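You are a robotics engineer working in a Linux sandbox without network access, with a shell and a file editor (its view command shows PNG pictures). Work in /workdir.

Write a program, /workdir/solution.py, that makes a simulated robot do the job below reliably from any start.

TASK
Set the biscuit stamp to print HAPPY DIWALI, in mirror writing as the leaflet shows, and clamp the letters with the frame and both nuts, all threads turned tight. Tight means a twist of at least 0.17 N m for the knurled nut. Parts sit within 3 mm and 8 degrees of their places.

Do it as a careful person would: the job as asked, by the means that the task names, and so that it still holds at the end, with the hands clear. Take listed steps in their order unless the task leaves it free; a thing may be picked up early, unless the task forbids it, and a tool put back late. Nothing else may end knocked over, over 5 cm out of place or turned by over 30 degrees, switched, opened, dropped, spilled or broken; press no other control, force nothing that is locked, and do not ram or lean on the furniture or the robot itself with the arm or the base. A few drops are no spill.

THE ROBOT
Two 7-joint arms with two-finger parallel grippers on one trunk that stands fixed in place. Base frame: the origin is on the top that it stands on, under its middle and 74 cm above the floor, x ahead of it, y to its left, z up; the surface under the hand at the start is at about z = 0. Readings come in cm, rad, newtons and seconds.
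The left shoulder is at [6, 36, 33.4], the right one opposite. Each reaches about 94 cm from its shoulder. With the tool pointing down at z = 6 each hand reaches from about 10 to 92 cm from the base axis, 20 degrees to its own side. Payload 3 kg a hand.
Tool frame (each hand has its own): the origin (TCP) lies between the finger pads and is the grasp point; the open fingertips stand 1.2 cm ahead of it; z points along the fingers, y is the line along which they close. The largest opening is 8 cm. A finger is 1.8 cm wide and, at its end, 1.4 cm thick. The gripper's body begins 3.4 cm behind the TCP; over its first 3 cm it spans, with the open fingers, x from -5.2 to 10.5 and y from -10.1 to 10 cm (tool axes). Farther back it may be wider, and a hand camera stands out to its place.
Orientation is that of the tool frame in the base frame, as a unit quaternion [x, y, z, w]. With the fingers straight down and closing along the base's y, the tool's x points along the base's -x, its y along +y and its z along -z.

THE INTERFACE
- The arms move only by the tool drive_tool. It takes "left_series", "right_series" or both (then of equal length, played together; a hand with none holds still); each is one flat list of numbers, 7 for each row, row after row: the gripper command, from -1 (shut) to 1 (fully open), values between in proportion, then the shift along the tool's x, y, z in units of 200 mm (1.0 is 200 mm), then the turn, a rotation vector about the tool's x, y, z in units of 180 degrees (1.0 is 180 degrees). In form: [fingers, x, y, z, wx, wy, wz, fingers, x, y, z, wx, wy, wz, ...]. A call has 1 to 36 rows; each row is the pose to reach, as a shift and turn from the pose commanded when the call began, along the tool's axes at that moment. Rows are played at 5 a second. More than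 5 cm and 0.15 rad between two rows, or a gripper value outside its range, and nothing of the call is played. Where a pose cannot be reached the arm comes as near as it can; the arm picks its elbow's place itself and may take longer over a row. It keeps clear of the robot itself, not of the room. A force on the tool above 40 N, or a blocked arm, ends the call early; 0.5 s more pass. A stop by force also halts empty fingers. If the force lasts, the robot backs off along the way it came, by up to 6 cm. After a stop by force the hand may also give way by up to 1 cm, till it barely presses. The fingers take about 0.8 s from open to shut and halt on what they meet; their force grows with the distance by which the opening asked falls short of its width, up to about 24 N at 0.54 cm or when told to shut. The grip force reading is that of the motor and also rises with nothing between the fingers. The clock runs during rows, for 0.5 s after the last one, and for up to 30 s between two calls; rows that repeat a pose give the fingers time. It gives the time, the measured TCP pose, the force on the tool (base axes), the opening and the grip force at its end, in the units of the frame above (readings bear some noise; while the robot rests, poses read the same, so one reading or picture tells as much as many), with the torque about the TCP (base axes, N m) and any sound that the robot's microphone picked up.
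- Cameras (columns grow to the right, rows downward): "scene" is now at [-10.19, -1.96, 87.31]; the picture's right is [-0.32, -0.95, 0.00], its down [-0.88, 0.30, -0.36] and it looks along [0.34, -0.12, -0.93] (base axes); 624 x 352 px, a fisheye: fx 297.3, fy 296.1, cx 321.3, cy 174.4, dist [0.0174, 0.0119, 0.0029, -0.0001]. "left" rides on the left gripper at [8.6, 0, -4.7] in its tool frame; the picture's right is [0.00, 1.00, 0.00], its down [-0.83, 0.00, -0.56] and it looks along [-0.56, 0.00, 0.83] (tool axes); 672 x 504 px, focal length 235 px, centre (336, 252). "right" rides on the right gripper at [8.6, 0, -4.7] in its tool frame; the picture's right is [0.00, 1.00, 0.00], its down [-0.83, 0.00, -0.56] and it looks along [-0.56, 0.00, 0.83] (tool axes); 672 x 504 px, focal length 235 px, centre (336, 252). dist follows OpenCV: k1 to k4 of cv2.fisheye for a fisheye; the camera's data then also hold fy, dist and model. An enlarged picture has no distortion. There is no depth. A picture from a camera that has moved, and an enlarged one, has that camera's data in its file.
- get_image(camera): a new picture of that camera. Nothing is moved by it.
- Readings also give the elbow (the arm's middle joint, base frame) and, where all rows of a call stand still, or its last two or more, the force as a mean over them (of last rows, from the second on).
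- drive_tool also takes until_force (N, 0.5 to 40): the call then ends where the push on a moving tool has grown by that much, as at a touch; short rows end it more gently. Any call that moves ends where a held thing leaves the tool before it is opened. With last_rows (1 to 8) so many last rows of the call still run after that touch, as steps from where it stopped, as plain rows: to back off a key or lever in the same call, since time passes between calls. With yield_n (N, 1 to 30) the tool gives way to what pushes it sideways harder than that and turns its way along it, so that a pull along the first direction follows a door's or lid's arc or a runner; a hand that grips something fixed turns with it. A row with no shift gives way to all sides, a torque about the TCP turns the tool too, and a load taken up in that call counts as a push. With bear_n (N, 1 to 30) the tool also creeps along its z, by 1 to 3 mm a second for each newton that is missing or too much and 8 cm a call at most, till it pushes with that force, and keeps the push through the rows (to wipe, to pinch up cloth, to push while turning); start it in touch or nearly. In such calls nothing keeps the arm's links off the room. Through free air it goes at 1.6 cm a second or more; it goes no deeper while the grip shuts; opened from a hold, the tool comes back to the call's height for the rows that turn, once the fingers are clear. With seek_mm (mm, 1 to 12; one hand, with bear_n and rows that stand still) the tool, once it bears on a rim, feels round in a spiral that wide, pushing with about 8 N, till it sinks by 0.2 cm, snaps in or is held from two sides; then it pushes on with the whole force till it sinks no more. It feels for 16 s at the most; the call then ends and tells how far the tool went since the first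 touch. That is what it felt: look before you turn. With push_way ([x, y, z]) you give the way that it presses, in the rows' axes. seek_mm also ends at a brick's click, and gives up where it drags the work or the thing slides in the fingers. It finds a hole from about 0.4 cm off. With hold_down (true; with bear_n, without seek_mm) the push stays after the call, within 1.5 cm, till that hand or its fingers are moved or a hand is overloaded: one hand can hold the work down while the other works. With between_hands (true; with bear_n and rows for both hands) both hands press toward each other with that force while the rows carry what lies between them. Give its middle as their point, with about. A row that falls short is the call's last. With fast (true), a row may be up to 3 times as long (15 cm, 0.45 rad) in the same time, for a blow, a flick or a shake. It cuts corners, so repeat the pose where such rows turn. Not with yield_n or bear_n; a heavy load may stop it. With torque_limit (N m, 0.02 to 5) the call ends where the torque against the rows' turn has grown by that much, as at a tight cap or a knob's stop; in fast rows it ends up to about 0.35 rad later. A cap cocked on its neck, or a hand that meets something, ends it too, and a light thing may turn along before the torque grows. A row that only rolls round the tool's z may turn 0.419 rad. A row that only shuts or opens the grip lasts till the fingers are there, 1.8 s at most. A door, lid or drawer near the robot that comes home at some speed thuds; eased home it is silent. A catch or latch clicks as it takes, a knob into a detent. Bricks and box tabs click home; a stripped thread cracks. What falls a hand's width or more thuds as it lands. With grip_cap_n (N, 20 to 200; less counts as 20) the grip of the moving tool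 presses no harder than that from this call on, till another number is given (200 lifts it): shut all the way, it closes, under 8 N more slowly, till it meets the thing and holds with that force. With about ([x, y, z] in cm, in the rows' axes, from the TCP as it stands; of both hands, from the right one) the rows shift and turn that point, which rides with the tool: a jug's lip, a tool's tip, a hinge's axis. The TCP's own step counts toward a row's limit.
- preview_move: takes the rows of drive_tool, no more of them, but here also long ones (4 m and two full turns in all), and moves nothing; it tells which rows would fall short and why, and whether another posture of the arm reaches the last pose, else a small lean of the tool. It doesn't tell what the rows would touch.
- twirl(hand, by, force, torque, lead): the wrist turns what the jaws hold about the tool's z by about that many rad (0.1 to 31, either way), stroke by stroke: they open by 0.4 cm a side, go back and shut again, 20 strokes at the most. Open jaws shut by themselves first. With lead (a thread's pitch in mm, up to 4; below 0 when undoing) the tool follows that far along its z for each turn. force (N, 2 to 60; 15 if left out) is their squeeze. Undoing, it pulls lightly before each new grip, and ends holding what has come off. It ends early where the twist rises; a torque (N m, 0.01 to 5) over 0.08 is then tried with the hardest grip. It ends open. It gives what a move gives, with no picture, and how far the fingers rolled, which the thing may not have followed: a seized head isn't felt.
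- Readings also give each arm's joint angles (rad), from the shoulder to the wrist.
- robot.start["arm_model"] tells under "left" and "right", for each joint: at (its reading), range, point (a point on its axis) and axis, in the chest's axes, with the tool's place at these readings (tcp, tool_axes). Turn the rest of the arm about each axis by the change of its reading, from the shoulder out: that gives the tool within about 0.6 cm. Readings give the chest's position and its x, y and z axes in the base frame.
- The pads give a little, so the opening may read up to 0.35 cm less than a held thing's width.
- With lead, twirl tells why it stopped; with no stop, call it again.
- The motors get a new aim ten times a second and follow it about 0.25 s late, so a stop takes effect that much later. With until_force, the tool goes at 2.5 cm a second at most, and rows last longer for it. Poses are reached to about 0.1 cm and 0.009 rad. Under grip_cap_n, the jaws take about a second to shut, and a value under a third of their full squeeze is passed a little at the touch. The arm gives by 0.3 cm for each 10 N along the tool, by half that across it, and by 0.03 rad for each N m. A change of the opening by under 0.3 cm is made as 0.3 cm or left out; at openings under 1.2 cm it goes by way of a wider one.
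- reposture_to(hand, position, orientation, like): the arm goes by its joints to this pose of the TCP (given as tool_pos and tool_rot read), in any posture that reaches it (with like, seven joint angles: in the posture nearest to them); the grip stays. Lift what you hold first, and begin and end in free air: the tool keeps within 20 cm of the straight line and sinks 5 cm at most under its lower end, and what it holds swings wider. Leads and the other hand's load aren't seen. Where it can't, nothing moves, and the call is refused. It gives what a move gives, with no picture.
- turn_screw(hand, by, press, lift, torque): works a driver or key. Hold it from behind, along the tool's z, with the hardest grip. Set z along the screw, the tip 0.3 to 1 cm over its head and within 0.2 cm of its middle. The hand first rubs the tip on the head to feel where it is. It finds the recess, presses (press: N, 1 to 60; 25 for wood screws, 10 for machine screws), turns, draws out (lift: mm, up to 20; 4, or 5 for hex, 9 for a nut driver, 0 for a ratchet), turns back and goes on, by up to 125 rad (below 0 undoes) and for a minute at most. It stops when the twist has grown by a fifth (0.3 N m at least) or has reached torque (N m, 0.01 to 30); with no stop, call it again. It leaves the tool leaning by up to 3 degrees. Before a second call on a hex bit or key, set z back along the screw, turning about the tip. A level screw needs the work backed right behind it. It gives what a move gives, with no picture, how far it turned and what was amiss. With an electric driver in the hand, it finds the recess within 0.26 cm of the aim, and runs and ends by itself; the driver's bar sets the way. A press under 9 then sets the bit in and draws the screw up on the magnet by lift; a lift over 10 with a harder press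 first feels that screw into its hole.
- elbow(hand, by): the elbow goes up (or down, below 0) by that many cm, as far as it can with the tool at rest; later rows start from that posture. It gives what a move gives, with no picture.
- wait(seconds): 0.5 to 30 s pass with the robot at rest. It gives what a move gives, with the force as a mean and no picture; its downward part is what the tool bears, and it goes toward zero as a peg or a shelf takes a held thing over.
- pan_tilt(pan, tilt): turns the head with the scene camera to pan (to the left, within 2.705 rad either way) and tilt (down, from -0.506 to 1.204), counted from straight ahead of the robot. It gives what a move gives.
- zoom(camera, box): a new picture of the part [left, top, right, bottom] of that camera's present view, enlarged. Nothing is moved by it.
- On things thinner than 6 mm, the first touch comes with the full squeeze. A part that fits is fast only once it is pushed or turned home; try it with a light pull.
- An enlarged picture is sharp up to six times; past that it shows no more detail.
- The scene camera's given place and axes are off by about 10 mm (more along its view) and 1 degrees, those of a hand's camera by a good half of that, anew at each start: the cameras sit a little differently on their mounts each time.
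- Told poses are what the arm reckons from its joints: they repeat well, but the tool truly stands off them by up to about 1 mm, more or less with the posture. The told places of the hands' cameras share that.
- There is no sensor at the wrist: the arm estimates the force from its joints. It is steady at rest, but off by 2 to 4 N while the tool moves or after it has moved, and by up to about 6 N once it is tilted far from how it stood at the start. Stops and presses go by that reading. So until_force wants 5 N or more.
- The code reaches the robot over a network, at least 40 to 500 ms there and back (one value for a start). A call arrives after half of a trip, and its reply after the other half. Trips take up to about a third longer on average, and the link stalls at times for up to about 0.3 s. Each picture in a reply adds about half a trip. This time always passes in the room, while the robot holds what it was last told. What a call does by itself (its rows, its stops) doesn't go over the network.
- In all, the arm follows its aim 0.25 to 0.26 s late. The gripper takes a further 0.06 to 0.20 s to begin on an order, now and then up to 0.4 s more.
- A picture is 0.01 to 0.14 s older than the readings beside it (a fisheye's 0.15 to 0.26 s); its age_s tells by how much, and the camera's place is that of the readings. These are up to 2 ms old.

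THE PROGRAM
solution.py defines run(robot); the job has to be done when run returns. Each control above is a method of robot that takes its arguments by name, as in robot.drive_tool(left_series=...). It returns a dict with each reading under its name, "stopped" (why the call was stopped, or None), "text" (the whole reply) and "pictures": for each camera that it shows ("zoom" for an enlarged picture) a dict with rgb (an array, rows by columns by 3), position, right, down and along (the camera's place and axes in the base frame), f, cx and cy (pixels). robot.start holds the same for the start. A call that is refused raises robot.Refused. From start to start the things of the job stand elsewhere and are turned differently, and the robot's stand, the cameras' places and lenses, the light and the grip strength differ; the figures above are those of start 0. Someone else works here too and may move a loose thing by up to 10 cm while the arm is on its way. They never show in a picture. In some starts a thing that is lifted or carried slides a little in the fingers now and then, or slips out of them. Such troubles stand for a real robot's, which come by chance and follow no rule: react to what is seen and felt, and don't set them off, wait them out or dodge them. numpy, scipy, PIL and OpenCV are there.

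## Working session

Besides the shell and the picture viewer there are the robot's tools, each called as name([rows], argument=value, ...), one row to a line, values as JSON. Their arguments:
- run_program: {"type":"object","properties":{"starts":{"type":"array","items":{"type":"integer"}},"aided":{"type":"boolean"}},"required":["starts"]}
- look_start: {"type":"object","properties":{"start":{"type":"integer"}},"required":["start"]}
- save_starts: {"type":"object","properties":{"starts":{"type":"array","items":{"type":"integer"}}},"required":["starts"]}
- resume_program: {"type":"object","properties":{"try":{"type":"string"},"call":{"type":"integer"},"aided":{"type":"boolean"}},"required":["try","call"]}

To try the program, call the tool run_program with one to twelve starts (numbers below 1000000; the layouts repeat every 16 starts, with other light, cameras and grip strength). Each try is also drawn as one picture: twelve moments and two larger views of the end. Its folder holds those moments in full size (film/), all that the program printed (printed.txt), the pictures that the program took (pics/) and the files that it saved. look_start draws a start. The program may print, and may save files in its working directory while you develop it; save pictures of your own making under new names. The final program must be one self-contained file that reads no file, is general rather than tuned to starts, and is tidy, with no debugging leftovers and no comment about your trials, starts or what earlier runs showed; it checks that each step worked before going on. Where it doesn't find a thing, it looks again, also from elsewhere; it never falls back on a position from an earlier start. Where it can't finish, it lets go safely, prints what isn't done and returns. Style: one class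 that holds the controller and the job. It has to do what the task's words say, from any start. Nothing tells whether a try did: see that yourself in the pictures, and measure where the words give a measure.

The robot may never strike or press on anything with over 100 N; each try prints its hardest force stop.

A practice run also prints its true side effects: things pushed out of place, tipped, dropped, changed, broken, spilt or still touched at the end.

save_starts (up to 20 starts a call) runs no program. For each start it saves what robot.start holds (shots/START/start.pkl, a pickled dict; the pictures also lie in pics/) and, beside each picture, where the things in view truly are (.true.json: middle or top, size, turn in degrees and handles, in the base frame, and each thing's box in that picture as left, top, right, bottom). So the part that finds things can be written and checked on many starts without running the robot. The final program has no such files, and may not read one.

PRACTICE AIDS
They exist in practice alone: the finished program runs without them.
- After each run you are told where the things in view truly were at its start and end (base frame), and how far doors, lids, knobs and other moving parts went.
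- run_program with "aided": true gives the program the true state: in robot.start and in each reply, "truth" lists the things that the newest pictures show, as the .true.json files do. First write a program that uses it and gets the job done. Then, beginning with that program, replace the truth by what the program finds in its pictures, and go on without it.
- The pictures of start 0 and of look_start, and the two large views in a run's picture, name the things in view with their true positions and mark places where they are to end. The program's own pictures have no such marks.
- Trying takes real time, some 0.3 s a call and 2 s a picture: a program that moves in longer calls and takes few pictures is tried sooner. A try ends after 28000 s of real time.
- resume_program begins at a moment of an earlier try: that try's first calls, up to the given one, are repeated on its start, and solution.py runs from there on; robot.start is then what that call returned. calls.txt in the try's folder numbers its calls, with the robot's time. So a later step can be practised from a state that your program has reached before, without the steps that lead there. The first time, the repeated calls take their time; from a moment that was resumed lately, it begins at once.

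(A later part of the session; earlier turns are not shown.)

```bash
cd /workdir; cat dev/src/g_job.py
```

```text
    # ------------------------------------------------------------ taking and putting down

    def plan_seating(self, arm, seat, held, width, obstacles):
        plans = []
        for place in seatings(seat):
            goal = self.block @ place @ inverse(held)
            way = [goal, raised(goal, 1.5)]
            stops = [raised(goal, 6.5), goal]
            if seat.kind == "nut":
                stops.append(self.turned(goal, seat, -np.ptp(seat.stroke) / 2))
                way.append(stops[-1])
            if self.room_for_hand(way, width + RELEASE, obstacles).min() > 0.03:
                plan = self.posture(arm, stops, obstacles)
                if plan:
                    plan.place = place
                    plan.cost += 12 * max(0.24 - self.room_for_hand(way, width, obstacles).min(), 0)
                    plans.append(plan)
        return cheapest(plans)

    def plan_pick(self, things, seat):
        """The best way to take one of these things; with a seat, to take it straight there."""
        best, onward = None, {}
        around = {id(thing): self.obstacles([thing]) for thing in things}
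        grips = [grip for thing in things for grip in grips_on(thing, seat is not None)]
        for grip in grips:
            above = raised(grip.tool, 2.5)
            grip.stops = [above @ pose((0, 0, -3.5)), above, grip.tool]
            grip.at_hand = [arm for arm in self.arms if grip.thing.close and np.less(
                apart(arm.aim, grip.stops[0]), (3, 0.3)).all()]
            grip.cost -= len(grip.at_hand)
        for grip in sorted(grips, key=lambda grip: grip.cost):
            if best and grip.cost > best.cost - 1.2:
                break
            obstacles = around[id(grip.thing)]
            room = self.room_for_hand([grip.tool, raised(grip.tool, 0.6), raised(grip.tool, 1.5),
                                       *grip.stops[:2]], grip.opening, obstacles)
            cost = grip.cost + 4 * max(0.6 - room[1:].min(), 0)
            if room.min() < 0.1 or best and cost > best.cost - 1.2:
                continue
            for arm in grip.at_hand or self.arms:
                plan = self.posture(arm, grip.stops, obstacles)
                if plan and seat:
                    key = (arm.name, id(grip.thing), *grip.held.round(2).ravel())
                    if key not in onward:
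                        onward[key] = self.plan_seating(arm, seat, grip.held, grip.width, obstacles)
                    if not onward[key]:
                        continue
                    plan.cost += onward[key].cost
                if plan:
                    plan.cost, plan.grip, plan.direct = plan.cost + cost, grip, seat is not None
                    best = cheapest([best, plan])
        return best

    def take(self, plan):
        arm, grip = plan.arm, plan.grip
        self.move(arm, grip.stops[1] if apart(arm.aim, grip.stops[0])[0] < 0.6 else grip.stops[0],
                  grip.opening, rest=0)
        if self.feel(arm, grip.stops[1]) or self.feel(arm, self.true_up(arm, grip.tool), 0.35):
            note("touch", self, arm, grip.tool)
            if apart(self.tool(arm), grip.tool)[0] > 0.3:
                raise RuntimeError(f"the fingers met something at the {name_of(grip.thing)}")
        self.set_fingers(arm, 0.0)
        note("grip", self, arm, grip)
        if not grip.width - (0.25 if plan.direct else 1.0) < self.width(arm) < grip.width + 0.25:
            self.set_fingers(arm, grip.opening)
            raise RuntimeError(f"the fingers didn't close well on the {name_of(grip.thing)}")
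        miss = (inverse(grip.tool) @ self.tool(arm))[:3, 3] * (1, 0, 1)
        arm.load = Record(kind=grip.thing.kind, letter=grip.thing.letter, held=pose(-miss) @ grip.held)
        self.things = [thing for thing in self.things if thing is not grip.thing]
        rows = self.line(arm, grip.stops[1], None, 0.8)
        if self.drive(arm, rows + [(0.0, grip.stops[1] @ pose((0, 0, -k))) for k in (1.2, 2.4, 3.5)]):
            raise RuntimeError(f"the {name_of(grip.thing)} is caught on something")

    def release(self, arm, opening):
        arm.load = None
        self.set_fingers(arm, opening)
        self.move(arm, raised(arm.aim, 2.0), step=0.7, rest=0)
        self.move(arm, raised(arm.aim, 3.5))

    def put_down(self, arm):
        """Sets the load on a free spot of the table, as near to upright as the wrist allows."""
        load = arm.load
        centre = corners_of(load.kind, np.eye(4)).mean(0) * (0, 0, 0.7)

        def unrest(pitch):
            place = fingers_down(0, pitch) @ load.held
            return carry(place, centre)[2] - lowest(load.kind, place) + 0.6 * tilt_of(place)

        pitch = min(np.arange(-30, 41, 2) * DEG, key=unrest)
        obstacles, low, tall = self.obstacles(), self.low_obstacles(), self.tall_obstacles()
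        spots = np.array([(x, y, 6, 0) for x, y in product(range(14, 62, 2), range(-40, 41, 2))])
        free = (np.minimum(gap(spots[:, None] - (0, 0, 5, 0), low, 10),
                           10 if load.kind == "frame" else 5.5)
                + 0.5 * np.minimum(gap(spots[:, None] + (0, 0, 6, 0), tall, 12), 11)
                - 0.02 * np.linalg.norm(spots[:, :2] - arm.aim[:2, 3], axis=1)
                - 0.04 * np.linalg.norm(spots[:, :2] - (28, 0), axis=1))
        for x, y in spots[np.argsort(-free)[:60:3], :2]:
            plans = []
            for yaw in range(0, 360, 30):
                tool = fingers_down(yaw * DEG, pitch)
                goal = level(x, y, -lowest(load.kind, tool @ load.held)) @ tool
                balls = carry_balls(goal @ load.held, OUTSIDES[load.kind])
                if self.room_for_hand([goal], 4, obstacles)[0] > 0 and gap(balls, low) > 0.8:
                    plans.append(self.posture(arm, [raised(goal, 6), goal], obstacles))
            plan = cheapest(plans)
            if plan and plan.cost < 3:
                break
        if not plan:
            raise RuntimeError(f"no room to put the {name_of(load)} down")
        self.travel(plan)
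        goal = plan.stops[1]
        self.move(arm, raised(goal, 2.0), rest=0)
        self.feel(arm, raised(goal, -0.5), 0.2, 6)
        place = self.tool(arm) @ load.held
        self.release(arm, self.width(arm) + 1.6)
        self.things.append(Record(kind=load.kind, letter=load.letter, place=place, close=False, quality=0))
        self.look_around(arm, np.array([x, y, 1.0]), 8)

    def drag_out(self, thing):
        """Slides a part that is hemmed in toward free room, with the shut fingers on its top."""
        obstacles, middle = self.obstacles([thing]), middle_of(thing)
        top = corners_of(thing.kind, thing.place)[:, 2].max()
        balls = carry_balls(raised(thing.place, 0.3), OUTSIDES[thing.kind])
        rim = balls[balls[:, 2] > middle[2]]
        ways = [np.array([np.cos(angle), np.sin(angle), 0, 0]) for angle in np.arange(16) * np.pi / 8]
        way = max(ways, key=lambda way: sum(gap(rim * (1, 1, 0, 1) + (0, 0, top - 0.15, 0) + way * far,
                                                obstacles, far) / far for far in (0.7, 1.5, 3.5)))[:3]
        plans = []
        for arm, yaw in product(self.arms, range(0, 360, 30)):
            touch = level(*middle[:2] + 0.6 * way[:2]) @ pinch(yaw * DEG, 0, top)
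            stops = [raised(touch, 5), touch, pose(3.8 * way) @ touch]
            room = self.room_for_hand(stops, 0, obstacles).min()
            plans.append(self.posture(arm, stops, obstacles) if room > 0 else None)
            if plans[-1]:
                plans[-1].cost -= 4 * min(room, 0.5)
        plan = cheapest(plans)
        if not plan:
            raise RuntimeError(f"the {name_of(thing)} is out of reach")
        arm = plan.arm
        self.travel(plan)
        if not thing.close:
            self.move(arm, plan.stops[0], 5.0)
            return self.look_around(arm, middle, 8)
        self.move(arm, raised(plan.stops[1], 1.2), 0.0, rest=4)
        if self.feel(arm, raised(plan.stops[1], -0.5), 0.15, 6):
            self.move(arm, raised(arm.aim, -0.15))
            self.feel(arm, pose(3.8 * way) @ arm.aim, 0.3, 15)
        self.release(arm, 0.0)
        self.move(arm, arm.aim, 5.0)
        self.look_around(arm, middle + 2 * way, 8)

    def candidates(self, seat):
        """Loose things that suit the seat, or else tiles whose letter can't be read as they lie."""
        def suiting(letter):
            return [thing for thing in self.things if (thing.kind, thing.letter) == (seat.kind, letter)]

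        def known():
            return suiting(seat.letter) or suiting(None)

        if not known():
            self.survey()
        if not known():
            self.search(seat.kind, known)
        if not known():
            raise RuntimeError(f"no {name_of(seat)} is to be found")
        return known()

    def fetch(self, seat):
        """Gets a part for the seat into a hand, moving it first if need be; gives the arm."""
        for _ in range(12):
            things = self.candidates(seat)
            plan = (things[0].letter == seat.letter and self.plan_pick(things, seat)
                    or self.plan_pick(things, None))
            note("plan", self, plan)
            if not plan:
                self.drag_out(max(things, key=lambda thing: thing.close))
            elif not plan.grip.at_hand:
                self.travel(plan)
                self.move(plan.arm, plan.stops[0], max(plan.grip.opening, 3.0))
                self.look_around(plan.arm, middle_of(plan.grip.thing), 10 if seat.kind == "frame" else 8)
            else:
                self.take(plan)
                if plan.direct:
                    return plan.arm
                self.put_down(plan.arm)
        raise RuntimeError(f"the {name_of(seat)} can't be got hold of")

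    # ------------------------------------------------------------ the job

    def turned(self, tool, seat, angle):
        stud = level(*carry(self.block, seat.place[:3, 3]))
        return stud @ level(0, 0, 0, angle) @ inverse(stud) @ tool

    def insert(self, arm, seat):
        """Lowers the load into its seat, feeling for the way in; tells whether it went home."""
        load, entry = arm.load, ENTRY[seat.kind]
        plan = self.plan_seating(arm, seat, load.held, self.width(arm), self.obstacles())
        if not plan:
            return False
        self.travel(plan)
        for offsets in SEARCH_OFFSETS:
            self.move(arm, raised(self.block @ plan.place @ inverse(load.held), 4.9 - seat.place[2, 3]),
                      rest=2)
            self.measure_load(arm)
            self.locate_block(arm, carry(self.block, seat.place[:3, 3] * (0.6, 0.4, 1)))
            goal = self.block @ plan.place @ inverse(load.held)
            if self.room_for_hand([goal], self.width(arm) + RELEASE, self.obstacles())[0] < -0.15:
                return False
            for offset in offsets:
                shifted = pose(self.block[:3, :2] @ offset) @ goal
                over = max(self.tool(arm)[2, 3] - goal[2, 3], entry + 0.3)
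                self.move(arm, raised(shifted, over))
                if over < entry + 0.6 or not self.feel(arm, raised(shifted, entry + 0.3), 0.3, 6):
                    self.move(arm, self.true_up(arm, raised(shifted, entry + 0.3)))
                    self.feel(arm, raised(arm.aim, -entry - 0.6), 0.12, 6, 0.45)
                height = self.tool(arm)[2, 3] - goal[2, 3]
                note("insert", self, arm, offset, height, shifted)
                if height < min(entry / 2, 0.3):
                    return True
                self.move(arm, raised(arm.aim, 0.3), rest=0)
        return False

    def fill(self, seat):
        """Brings the right part to a seat and checks that it is there."""
        arm = self.fetch(seat)
        if not self.insert(arm, seat):
            raise RuntimeError(f"the {name_of(seat)} didn't go into its place")
        if seat.kind == "nut":
            self.move(arm, self.turned(arm.aim, seat, -np.ptp(seat.stroke) / 2))
        self.seated.append(seat)
        self.release(arm, self.width(arm) + RELEASE)
        self.lost_at, self.inspected = None, False
        if not self.in_place(self.locate_block(arm, carry(self.block, seat.place[:3, 3])), seat):
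            raise RuntimeError(f"the {name_of(seat)} doesn't show in its place")

    def inspect(self):
        """Looks at the stamp from above. A part that shows from no side counts as missing."""
        middle, missing = carry(self.block, (0, 0, BLOCK_TOP)), self.seated
        for yaws in ((150, 180, 210), (60, 90, 120), (240, 270, 300)):
            arm = missing and self.vantage(self.arms, middle, yaws, 17)
            if arm:
                view = self.locate_block(arm, middle)
                missing = [seat for seat in missing if not self.in_place(view, seat)]
        if missing is self.seated and missing:
            raise RuntimeError("the stamp can't be looked at")
        self.seated = [seat for seat in self.seated if not among(seat, missing)]
        self.inspected = True

    def nut_tool(self, seat, yaw, pitch=0.0):
        return self.block @ level(*seat.place[:2, 3]) @ pinch(yaw, pitch, NUT_HOME + 0.27)

    def plan_tightening(self, seat, far):
        """Postures for the hand that turns a nut and for the one that steadies the other nut."""
        obstacles, plans = self.obstacles(), []
        cage = self.nut_tool(far, far.outward, -20 * DEG)
        sweep = [self.nut_tool(seat, yaw) for yaw in np.linspace(*seat.stroke, 3)]
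        for arm, order in product(self.arms, (1, -1)):
            jobs = [(arm, [raised(sweep[1], 6), sweep[1]] + sweep), (self.other(arm), [raised(cage, 6), cage])]
            first, second = jobs[::order]
            first = self.posture(*first, obstacles)
            second = first and self.posture(*second, obstacles, self.body_balls(first.arm, first.joints))
            if second:
                turn, hold = [first, second][::order]
                plans.append(Record(turn=turn, hold=hold, cost=turn.cost + hold.cost))
        return cheapest(plans)

    def nut_height(self, arm, seat):
        """How far a nut is still from home, as the hand's camera sees it."""
        view = self.locate_block(arm, carry(self.block, seat.place[:3, 3] * (0.8, 1, 1)))
        offset = self.seen_offset(view, seat)
        if offset is None or offset > 0.25:
            raise RuntimeError("the nut doesn't show on its stud")
        return offset + NUT_START - NUT_HOME

    def straddle(self, arm, seat, yaw, pitch):
        """Lowers the open fingers around a nut on its stud."""
        self.move(arm, arm.aim, NUT_CLEAR + 0.2)
        self.nut_height(arm, seat)
        goal = self.nut_tool(seat, yaw, pitch)
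        self.move(arm, raised(goal, 2.2))
        if self.feel(arm, self.true_up(arm, goal), 0.25) and apart(self.tool(arm), goal)[0] > 0.2:
            raise RuntimeError("the fingers met something at the nut")

    def run_down(self, arm, seat, at_yaw):
        """Spins a nut down in strokes with a light grip, until it is all but home."""
        sweep = [at_yaw(yaw) for yaw in np.linspace(*seat.stroke, 4)]
        stroke = ([(NUT_CLEAR, tool) for tool in sweep[::-1] + sweep[:1]]
                  + [(NUT_HELD, tool) for tool in sweep + sweep[-1:]])
        before = np.inf
        while True:
            height = self.nut_height(arm, seat)
            count = int((height - 0.02) / THREAD * 2 * np.pi / np.ptp(seat.stroke))
            if count < 4:
                return
            if height > before - 0.03:
                raise RuntimeError("the nut doesn't go down its thread")
            self.move(arm, sweep[-1], NUT_HELD)
            for done in range(0, count, 3):
                if self.drive(arm, stroke * min(count - done, 3)) or self.width(arm) < NUT_HELD + 0.08:
                    raise RuntimeError("the turning hand has lost the nut")
            self.set_fingers(arm, NUT_CLEAR)
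            self.move(arm, at_yaw(seat.stroke.mean()))
            before = height

    def twist_home(self, arm, seat, at_yaw):
        """Turns a nut until the wrist has twice felt the twist. The fingers stay square to the
        block, so that the nut can't roll out of them."""
        firm = 0
        for _ in range(16):
            self.move(arm, at_yaw(seat.outward + 0.3), NUT_CLEAR)
            self.readings = self.robot.twirl(hand=arm.name, by=0.6, lead=THREAD * 10, torque=TIGHT)
            arm.aim, arm.opening = self.tool(arm), self.width(arm)
            stopped = self.readings["stopped"]
            note("twirl", firm, self.read(self.other(arm), "force"), stopped)
            if stopped and "torque" not in stopped:
                raise RuntimeError(f"the turning hand was stopped: {stopped}")
            firm += bool(stopped)
            if firm == 2:
                return
        raise RuntimeError("the nut doesn't come tight")

    def tighten(self, seat):
        """Turns a nut tight, while the other hand keeps the block from turning along."""
        far = NUT_SEATS[seat is NUT_SEATS[0]]
        plan = self.plan_tightening(seat, far)
        if not plan:
            raise RuntimeError("the hands can't both get at the nuts")
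        arm, holder = plan.turn.arm, plan.hold.arm
        self.travel(plan.hold)
        self.straddle(holder, far, far.outward, -20 * DEG)
        self.set_fingers(holder, NUT_CLEAR - 0.2)
        self.swing(arm, plan.turn.joints[0])
        self.straddle(arm, seat, seat.stroke.mean(), 0.0)
        centred = arm.aim

        def at_yaw(yaw):
            return centred @ level(0, 0, 0, seat.stroke.mean() - yaw)

        self.set_fingers(arm, NUT_HELD)
        self.set_fingers(arm, NUT_CLEAR)
        self.run_down(arm, seat, at_yaw)
        self.twist_home(arm, seat, at_yaw)
        self.move(arm, centred, NUT_CLEAR + 0.2)
        self.release(arm, arm.opening)
        if self.nut_height(arm, seat) > 0.12:
            raise RuntimeError("the nut has jammed above the frame")
        self.tight.append(seat)
        self.inspected = False
        self.park(arm)
        self.release(holder, NUT_CLEAR + 0.2)

    def prepare(self):
        self.robot.pan_tilt(pan=0.0, tilt=1.0)
        view = self.survey()
        block_seen = self.block
        for arm in self.arms:
            self.calibrate(arm)
        self.calibrate_head(view, block_seen)
        self.things = []
        self.survey()
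        self.calibrated = True

    def clear_hands(self):
        """Lifts both hands off the work and takes them out of the way."""
        for arm in self.arms:
            if arm.aim[2, 3] < 9:
                if not arm.load and self.width(arm) > 0.3:
                    self.set_fingers(arm, max(arm.opening, min(self.width(arm) + RELEASE, 8)))
                self.move(arm, raised(arm.aim, 9.5 - arm.aim[2, 3]), step=1.0)
        for arm in sorted(self.arms, key=lambda arm: -arm.aim[2, 3]):
            self.park(arm)

    def empty_hands(self):
        for arm in self.arms:
            if arm.load:
                self.put_down(arm)
        self.clear_hands()

    def steps_left(self):
        """What is still to do, in the leaflet's order, as (description, action)."""
        def placing(seats):
            return [(f"placing the {name_of(seat)}", partial(self.fill, seat))
                    for seat in seats if not among(seat, self.seated)]

        check = [] if self.inspected else [("checking the stamp", self.inspect)]
        tightening = [("tightening a nut", partial(self.tighten, seat))
                      for seat in NUT_SEATS[::-1] if not among(seat, self.tight)]
        return ([] if self.calibrated else [("finding the parts", self.prepare)]) + (
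            placing(TILE_SEATS) + (check + placing([FRAME_SEAT])) * len(placing([FRAME_SEAT]))
            + placing(NUT_SEATS) + (tightening or check))

    def recover(self):
        self.clear_hands()
        if self.calibrated:
            self.survey()
            self.empty_hands()
            if not self.inspected:
                self.inspect()

    def attempt(self, name, action):
        note("step", self, name)
        try:
            action()
            return True
        except (RuntimeError, self.robot.Refused) as trouble:
            print(f"While {name}: {trouble}.")
            return False

    def work(self):
        self.attempt("raising the hands", self.rise)
        setbacks = 0
        while self.steps_left() and setbacks < 6:
            if setbacks:
                self.attempt("sorting things out", self.recover)
            done = all(self.attempt(*step) for step in self.steps_left()[:1])
            setbacks = 0 if done else setbacks + 1
        for step in (self.clear_hands, self.empty_hands):
            any(self.attempt("taking the hands away", step) for _ in range(3))
        left = [name for name, _ in self.steps_left()]
        print("Not done: " + ", ".join(left) + "." if left else "The stamp is set and clamped.")


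def run(robot):
    Stamper(robot).work()
```

```bash
cd /workdir; cat dev/src/f_perceive.py
```

```text
    # ------------------------------------------------------------ pictures

    def scene_view(self):
        """The whole table from above, pieced together from enlarged views of the head camera."""
        for arm in self.arms:
            self.park(arm)
        whole = self.robot.get_image(camera="scene")["pictures"]["scene"]
        head = camera_of(whole)
        head.place = self.mounts["scene"] @ head.place
        above = camera_above(head, (39, 0, 0), (38, 60), 14)
        total, weight = 0, 1e-6
        for x, y in product((18, 48), (39, 13, -13, -39)):
            seen = carry(inverse(head.place), (x, y, 0))
            off_axis = np.hypot(*seen[:2])
            spot = head.centre + head.f * np.arctan2(off_axis, seen[2]) * seen[:2] / off_axis
            corner = np.clip(spot - 54, 0, np.array(head.size[::-1]) - 108).astype(int).tolist()
            picture = self.robot.zoom(camera="scene", box=corner + [k + 108 for k in corner])
            camera = camera_of(picture["pictures"]["zoom"])
            camera.place = self.mounts["scene"] @ camera.place
            share = warp(margins(camera.size), camera, above)[..., None]
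            total = total + share * warp(log_colours(picture["pictures"]["zoom"]["rgb"]), camera, above)
            weight = weight + share
        logs, covered = (total / weight).astype(np.float32), weight[..., 0] > 3
        view = view_of(above, logs, self.tints.setdefault("scene", tint_of(logs[covered])))
        view.hidden |= ~covered
        hide(view, MAST[2:] + [disc(5, 0, 5)], np.eye(4), 4)
        for arm in self.arms:
            hide(view, ARM_POST + ARM_FOOT, level(*arm.shoulder[:2]), 1)
            for *point, radius in self.body_balls(arm):
                size = radius * view.f / (view.place[2, 3] - point[2])
                cv2.circle(view.hidden, project(view, point).astype(int).tolist(), int(size), 1, -1)
        return view

    def hand_view(self, arm, point, span):
        """A picture from the hand, enlarged to show span cm to each side of the point."""
        seen = carry(inverse(self.tool(arm) @ HAND_CAMERA @ self.mounts[arm.name]), point)
        half = HAND_PICTURE / 2 / np.clip(HAND_PICTURE[1] / 2 / HAND_FOCUS * seen[2] / span, 1, 5)
        spot = np.clip(HAND_PICTURE / 2 + HAND_FOCUS * seen[:2] / seen[2], half, HAND_PICTURE - half)
        box = np.r_[spot - half, spot + half].round().astype(int).tolist()
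        picture = self.robot.zoom(camera=arm.name, box=box)["pictures"]["zoom"]
        camera, logs = camera_of(picture), log_colours(picture["rgb"])
        camera.place = camera.place @ self.mounts[arm.name]
        if arm.name not in self.tints:
            spots = project(camera, self.bare)
            spots = spots[((spots > 0) & (spots < camera.size[::-1])).all(1)]
            self.tints[arm.name] = tint_of(sample(logs, spots[None]))
        view = view_of(camera, logs, self.tints[arm.name])
        hide(view, finger_parts(self.width(arm)), self.tool(arm), int(view.f / 70))
        if self.leaflet is not None:
            hide(view, [carry(leaf, slab(21.4, 0.3, 0, 12)) for leaf in LEAVES], self.leaflet, 3)
        return view

    def vantage(self, arms, point, yaws, distance):
        """Takes a hand to where its camera looks at the point; gives that arm, or None."""
        obstacles, plans = self.obstacles(), []
        for arm, yaw, pitch in product(arms, yaws, (0, 20 * DEG)):
            tool = fingers_down(yaw * DEG, pitch)
            tool[:3, 3] = point - carry(tool @ HAND_CAMERA, (0, 0, distance))
            if self.room_for_hand([tool], 8, obstacles)[0] > 1:
                plans.append(self.posture(arm, [tool], obstacles))
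        plan = cheapest(plans)
        if plan:
            self.travel(plan)
            self.move(plan.arm, plan.stops[0], 7.0)
            return plan.arm

    def calibrate(self, arm):
        """Finds how the hand's camera sits, from views of the block."""
        views, block = [], self.block
        self.mounts[arm.name] = np.eye(4)
        for yaw, aside in ((90, 0), (180, 5), (180, -5), (270, 0)):
            middle = carry(block, (0, 0, BLOCK_TOP))
            if self.vantage([arm], middle + (0, aside, 0), [yaw], 17):
                views.append(self.hand_view(arm, middle, 12))

        def seen(values, view):
            return inverse(view.place @ pose(values[:3], values[3:6])) @ block @ pose(
                values[6:9], values[9:])

        if len(views) < 3:
            raise RuntimeError(f"the {arm.name} hand can't look at the block")
        spread = (0.5, 0.5, 0.5, 0.015, 0.015, 0.015, 1.5, 1.5, 0.01, 0.001, 0.001, 0.03)
        values, _ = fit(views, [ROUGH_BLOCK_OUTLINE], seen, spread, (70, 50, 40, 30, 16, 8))
        values, quality = fit(views, [BLOCK_OUTLINE, POCKET_OUTLINE], seen, spread, (6, 4, 3, 3), values)
        note("calibrate", arm.name, values, quality)
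        if quality < 0.6:
            raise RuntimeError(f"the block doesn't show where expected to the {arm.name} hand")
        self.mounts[arm.name] = pose(values[:3], values[3:6])
        self.block = block @ pose(values[6:9], values[9:])

    def calibrate_head(self, view, block_seen):
        """Corrects the head camera by the block, which the hands have measured."""
        error = self.block @ inverse(block_seen)
        if apart(self.block, block_seen)[0] < 4:
            place = error @ view.place
            values, _ = fit([view], [BLOCK_OUTLINE], lambda values, _: inverse(
                place @ pose(values[:3], values[3:])) @ self.block, (1, 1, 1.5, 0.015, 0.015, 0.015),
                            (8, 4, 3))
            self.mounts["scene"] = (place @ pose(values[:3], values[3:]) @ inverse(view.place)
                                    @ self.mounts["scene"])

    # ------------------------------------------------------------ finding things

    def find_large(self, view, image, outline, near, yaws, least):
        places = [level(*near, 0, yaw * DEG) for yaw in yaws]
        score, place = match(view, image, outline.parts, places, (28, 48), 2.5)[0]
        self.dbg.append(score)
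        return refine(view, [outline], place, LYING, 1.2)[0] if score > least else None

    def find_furnishings(self, view):
        """Finds the walls, the leaflet, the trays, the block and the cloth in a scene view."""
        self.dbg = []
        table = (abs(view.red) < 0.1) & (view.teal > -0.3) & (view.hidden == 0)
        rows, columns = np.flatnonzero(table.mean(1) > 0.2), np.flatnonzero(table.mean(0) > 0.1)
        self.walls = np.array([at_height(view, np.array(pixel), 0)[:2] for pixel in (
            (columns[-1] - 14, rows[-1]), (columns[0], rows[0] + 14))])
        self.bare = np.array([at_height(view, pixel[::-1] * 20, 0)
                              for pixel in np.argwhere(table[::20, ::20])])
        self.leaflet = self.find_large(view, view.red, LEAFLET_OUTLINE, (58, 0),
                                       range(-126, -53, 2), 0.15)
        if self.leaflet is not None:
            hide(view, LEAFLET_PARTS, self.leaflet, 3)
        self.trays, rest = [], Record(**{**vars(view), "hidden": view.hidden.copy()})
        for tray in TRAYS:
            place = self.find_large(rest, view.red, tray.outline, (36, 0), range(-180, 0, 3), 0.35)
            if place is not None:
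                hide(rest, tray.solids, place, 8)
                self.trays.append(Record(**vars(tray), place=facing(view, RAIL_OUTLINE, place)))
        wood = (view.teal < -0.2) & (view.yellow > 0.2)
        block = self.find_large(view, wood, BLOCK_OUTLINE, (36, 0), range(-180, 0, 3), 0.5)
        if block is None:
            raise RuntimeError("the stamp block isn't to be seen")
        if not self.seated:
            block = facing(view, POCKET_OUTLINE, block)
        elif apart(block, self.block)[1] > np.pi / 2:
            block = block @ level(0, 0, 0, np.pi)
        self.block = block
        checks = (wood & (view.red < 0.25) & (view.brass < 0.2) & (view.hidden == 0)
                  & (paint(view, [slab(10, 6, 0, 5)], inverse(view.place) @ block) == 0))
        checks = cv2.morphologyEx(checks.astype(np.uint8), cv2.MORPH_OPEN, np.ones((5, 5), np.uint8))
        self.cloth = np.zeros((0, 16))
        for blob in blobs(checks, 70):
            ring = np.float32([at_height(view, pixel, 1.5)[:2] for pixel in cv2.convexHull(blob)[:, 0]])
            middle, size, angle = cv2.minAreaRect(ring)
            if cv2.contourArea(ring) > 30 and (middle < self.walls[1] - 3).all():
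                self.cloth = np.vstack([self.cloth, boxes(level(*middle, 0, angle * DEG), [
                    slab(size[0] / 2 + 1, size[1] / 2 + 1, -5, 6)], 4)])

    def floor_under(self, point):
        if (abs(carry(inverse(self.block), point)[:2]) < (8.8, 4.6)).all():
            return BLOCK_TOP
        return TRAY_FLOOR * any((abs(carry(inverse(tray.place), point)[:2]) < tray.half).all()
                                for tray in self.trays)

    def on_floor(self, view, pixel, height):
        """The point at this pixel that is that far above whatever lies beneath it."""
        for floor in (BLOCK_TOP, TRAY_FLOOR, 0):
            point = at_height(view, pixel, floor + height)
            if self.floor_under(point) >= floor:
                break
        return point

    def identify(self, view, kind, mask, pixel):
        """The part of that kind whose colour shows at the pixel, or None."""
        if kind == "frame":
            point = self.on_floor(view, pixel, 0.9)
            ranked = match(view, mask, SOLIDS[kind],
                           [level(*point, yaw * DEG) for yaw in range(0, 180, 4)], 5, 4)
            thing = settle(view, kind, None, [ranked[0][1]], 0.6)
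            return thing if thing.quality > 0.5 else None
        choices = []
        if kind == "tile":
            top = self.on_floor(view, pixel, TILE_TOP)
            for letter, (place, doubt) in read_letter(view, top).items():
                choices.append(settle(view, kind, letter, [place], 0.15))
                choices[-1].quality += 2 * doubt
            if any(thing.quality > 0.62 for thing in choices):
                return max(choices, key=lambda thing: thing.quality)
        places = resting_poses(view, kind, pixel, self.floor_under(self.on_floor(view, pixel, 0.8)))
        ranked = match(view, mask if kind == "nut" else view.any, OUTLINES[kind][0].parts,
                       places, 0.6, 12)
        upright = next(place for _, place in ranked if tilt_of(place) < 0.1)
        choices.append(settle(view, kind, None, [upright] + [place for _, place in ranked[:4]], 0.2))
        thing = max(choices, key=lambda thing: thing.quality + 0.1 * bool(thing.letter))
        return thing if thing.quality > 0.3 else None

    def find_things(self, view, wanted):
        """The tiles, the nuts and the frame that the view shows at wanted points."""
        found, scale = [], view.f / view.place[2, 3]
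        for kind, mask, least, most in (("tile", view.red > 0.62, 0.04, 2.5),
                                        ("nut", view.brass > 0.2, 1.2, 12),
                                        ("frame", view.teal > 0.22, 15, 200)):
            for blob in blobs(mask & (view.hidden == 0), int(scale * (0.15 if kind == "nut" else 0.5))):
                pixel = (blob.min(0) + blob.max(0)) / 2
                point = self.on_floor(view, pixel, 1.5)
                sides = [at_height(view, pixel + step, point[2]) - point for step in np.eye(2)]
                if least < len(blob) * np.linalg.norm(np.cross(*sides)) < most and wanted(point):
                    found.append(self.identify(view, kind, mask, pixel))
        return [thing for thing in found if thing]

    def hide_seated(self, view):
        margin = int(0.2 * view.f / np.linalg.norm(view.place[:3, 3] - self.block[:3, 3]))
        for seat in self.seated:
            hide(view, SOLIDS[seat.kind], self.block @ seat.place, margin)
            if seat.kind == "nut":
                hide(view, SOLIDS["nut"], raised(self.block @ seat.place, NUT_HOME - NUT_START), margin)

    def update_things(self, view, wanted):
        """Brings the list of loose things up to date for the wanted points of the view."""
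        self.hide_seated(view)
        found, kept = self.find_things(view, wanted), []
        for thing in self.things:
            if wanted(middle_of(thing)) and shows(view, middle_of(thing)):
                again = settle(view, thing.kind, thing.letter, [thing.place], 0.4)
                again.quality -= 0.1
                found += [again] * int(again.quality > 0.5)
            else:
                kept.append(thing)
        self.things = []
        for thing in sorted(found, key=lambda thing: -thing.quality - 0.2 * bool(thing.letter)) + kept:
            if not any(thing.kind == known.kind and np.linalg.norm(
                    (middle_of(thing) - middle_of(known))[:2]) < (20 if thing.kind == "frame" else 1.3)
                       for known in self.things):
                self.things.append(thing)

    def survey(self):
        view = self.scene_view()
        self.unseen = [spot for spot in SEARCH_SPOTS if not shows(view, spot)]
        self.find_furnishings(view)
        self.update_things(view, lambda point: ((point[:2] > self.walls[0] + 1)
                                                & (point[:2] < self.walls[1] - 1)).all())
        note("survey", self)
        return view

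    def look_around(self, arm, point, span):
        view = self.hand_view(arm, point, span)
        for tray in self.trays:
            rim = carry(tray.place, tray.outline.points)
            near = np.linalg.norm(rim - point, axis=1) < 9
            if near.sum() > 20:
                stretch = Record(**{**vars(tray.outline), "points": tray.outline.points[near],
                                    "along": tray.outline.along[near]})
                place, quality = refine(view, [stretch], tray.place,
                                        (0.2, 0.2, 0.001, 0.001, 0.001, 0.005), 0.4)
                note("tray", place[:2, 3] - tray.place[:2, 3], quality)
                tray.place = place if quality > 0.4 else tray.place
        self.update_things(view, lambda spot: np.linalg.norm((spot - point)[:2]) < span)
        note("look", self, arm, point, span)

    def search(self, kind, enough):
        """Looks with the hands until enough() holds: first where a part was lost and at parts
        that were only seen from afar, then over the whole table, from two sides."""
        spots = sorted(SEARCH_SPOTS, key=lambda spot: spot not in self.unseen)
        if self.lost_at is not None:
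            first = (*self.lost_at[:2], 0)
            spots = [first] + sorted(spots, key=lambda spot: np.linalg.norm(np.subtract(spot, first)))
        doubtful = sorted((thing for thing in self.things if thing.kind == kind and not thing.close),
                          key=lambda thing: thing.quality)
        tours = [(middle_of(thing), 0, 15) for thing in doubtful[:3]] + [
            (spot, side, 25) for group in (spots[:3], spots[3:]) for side in (0, 1) for spot in group]
        for spot, side, distance in tours:
            spot = np.array(spot, float)
            yaws = np.array((0, 45, 90, 315)) * np.sign(spot[1] or 1) * -1 + 180 * side
            arm = self.vantage(self.arms, spot, yaws, distance) or self.vantage(
                self.arms, spot, yaws + 180, distance)
            if arm:
                self.look_around(arm, spot, 0.6 * distance)
                if enough():
                    return

    def locate_block(self, arm, point):
        """Measures the block anew with the hand's camera; gives the view."""
        view = self.hand_view(arm, point, 9)
        bare = Record(**{**vars(view), "hidden": view.hidden.copy()})
        self.hide_seated(bare)
        if arm.load:
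            hide(bare, SOLIDS[arm.load.kind], self.tool(arm) @ arm.load.held, int(view.f / 50))
        rough, _ = refine(bare, [ROUGH_BLOCK_OUTLINE], self.block, LYING, 1.2)
        block, quality = max((refine(bare, [BLOCK_OUTLINE, POCKET_OUTLINE],
                                     level(*guess[:2, 3], 0, yaw_of(guess)),
                                     (0.2, 0.2, 0.03, 0.002, 0.002, 0.02), 0.15)
                              for guess in (self.block, rough)), key=lambda entry: entry[1])
        note("block", self, block, quality)
        if quality < 0.5:
            raise RuntimeError("the block isn't where it was")
        self.block = block
        return view

    def measure_load(self, arm):
        """Measures how the part sits in the fingers, in case it has slid."""
        load, tool = arm.load, self.tool(arm)
        view = self.hand_view(arm, carry(tool @ load.held, (0, 0, 0.6)), 9 if load.kind == "frame" else 2.5)
        spread = (0.08, 0.05, 0.04, 0.01, 0.03, 0.02)
        best, quality = refine(view, outlines_of(load), tool @ load.held, spread, 0.25, tool)
        first = quality
        for down, pitch in product((-0.4, 0, 0.4, 0.8), (0, 0.25, -0.25)) if quality < 0.75 else ():
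            guess = tool @ pose((0, 0, down), (0, pitch, 0)) @ load.held
            place, other = refine(view, outlines_of(load), guess, (0.2, 0.1, 0.2, 0.02, 0.08, 0.05), 0.4, tool)
            if other > quality + 0.05:
                best, quality = place, other
        note("load", self, arm, inverse(tool) @ best, first, quality)
        if quality < 0.4:
            raise RuntimeError(f"the {name_of(load)} doesn't sit well in the fingers")
        load.held = inverse(tool) @ best

    def seen_offset(self, view, seat):
        """How far above its seat a part appears to be, or None if it doesn't show there."""
        outlines = [LETTERS[seat.letter]] if seat.letter else OUTLINES[seat.kind]
        tries = [refine(view, outlines, raised(self.block @ seat.place, up),
                        (0.03, 0.03, 0.3, 0.005, 0.005, 0.02), 0.25) for up in (0, -0.6, 0.6)]
        place, quality = max(tries, key=lambda entry: entry[1])
        note("seen", name_of(seat), (inverse(self.block @ seat.place) @ place)[:3, 3], quality)
        return (inverse(self.block @ seat.place) @ place)[2, 3] if quality > 0.5 else None

    def in_place(self, view, seat):
        offset = self.seen_offset(view, seat)
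        return offset is not None and offset < 0.25
```

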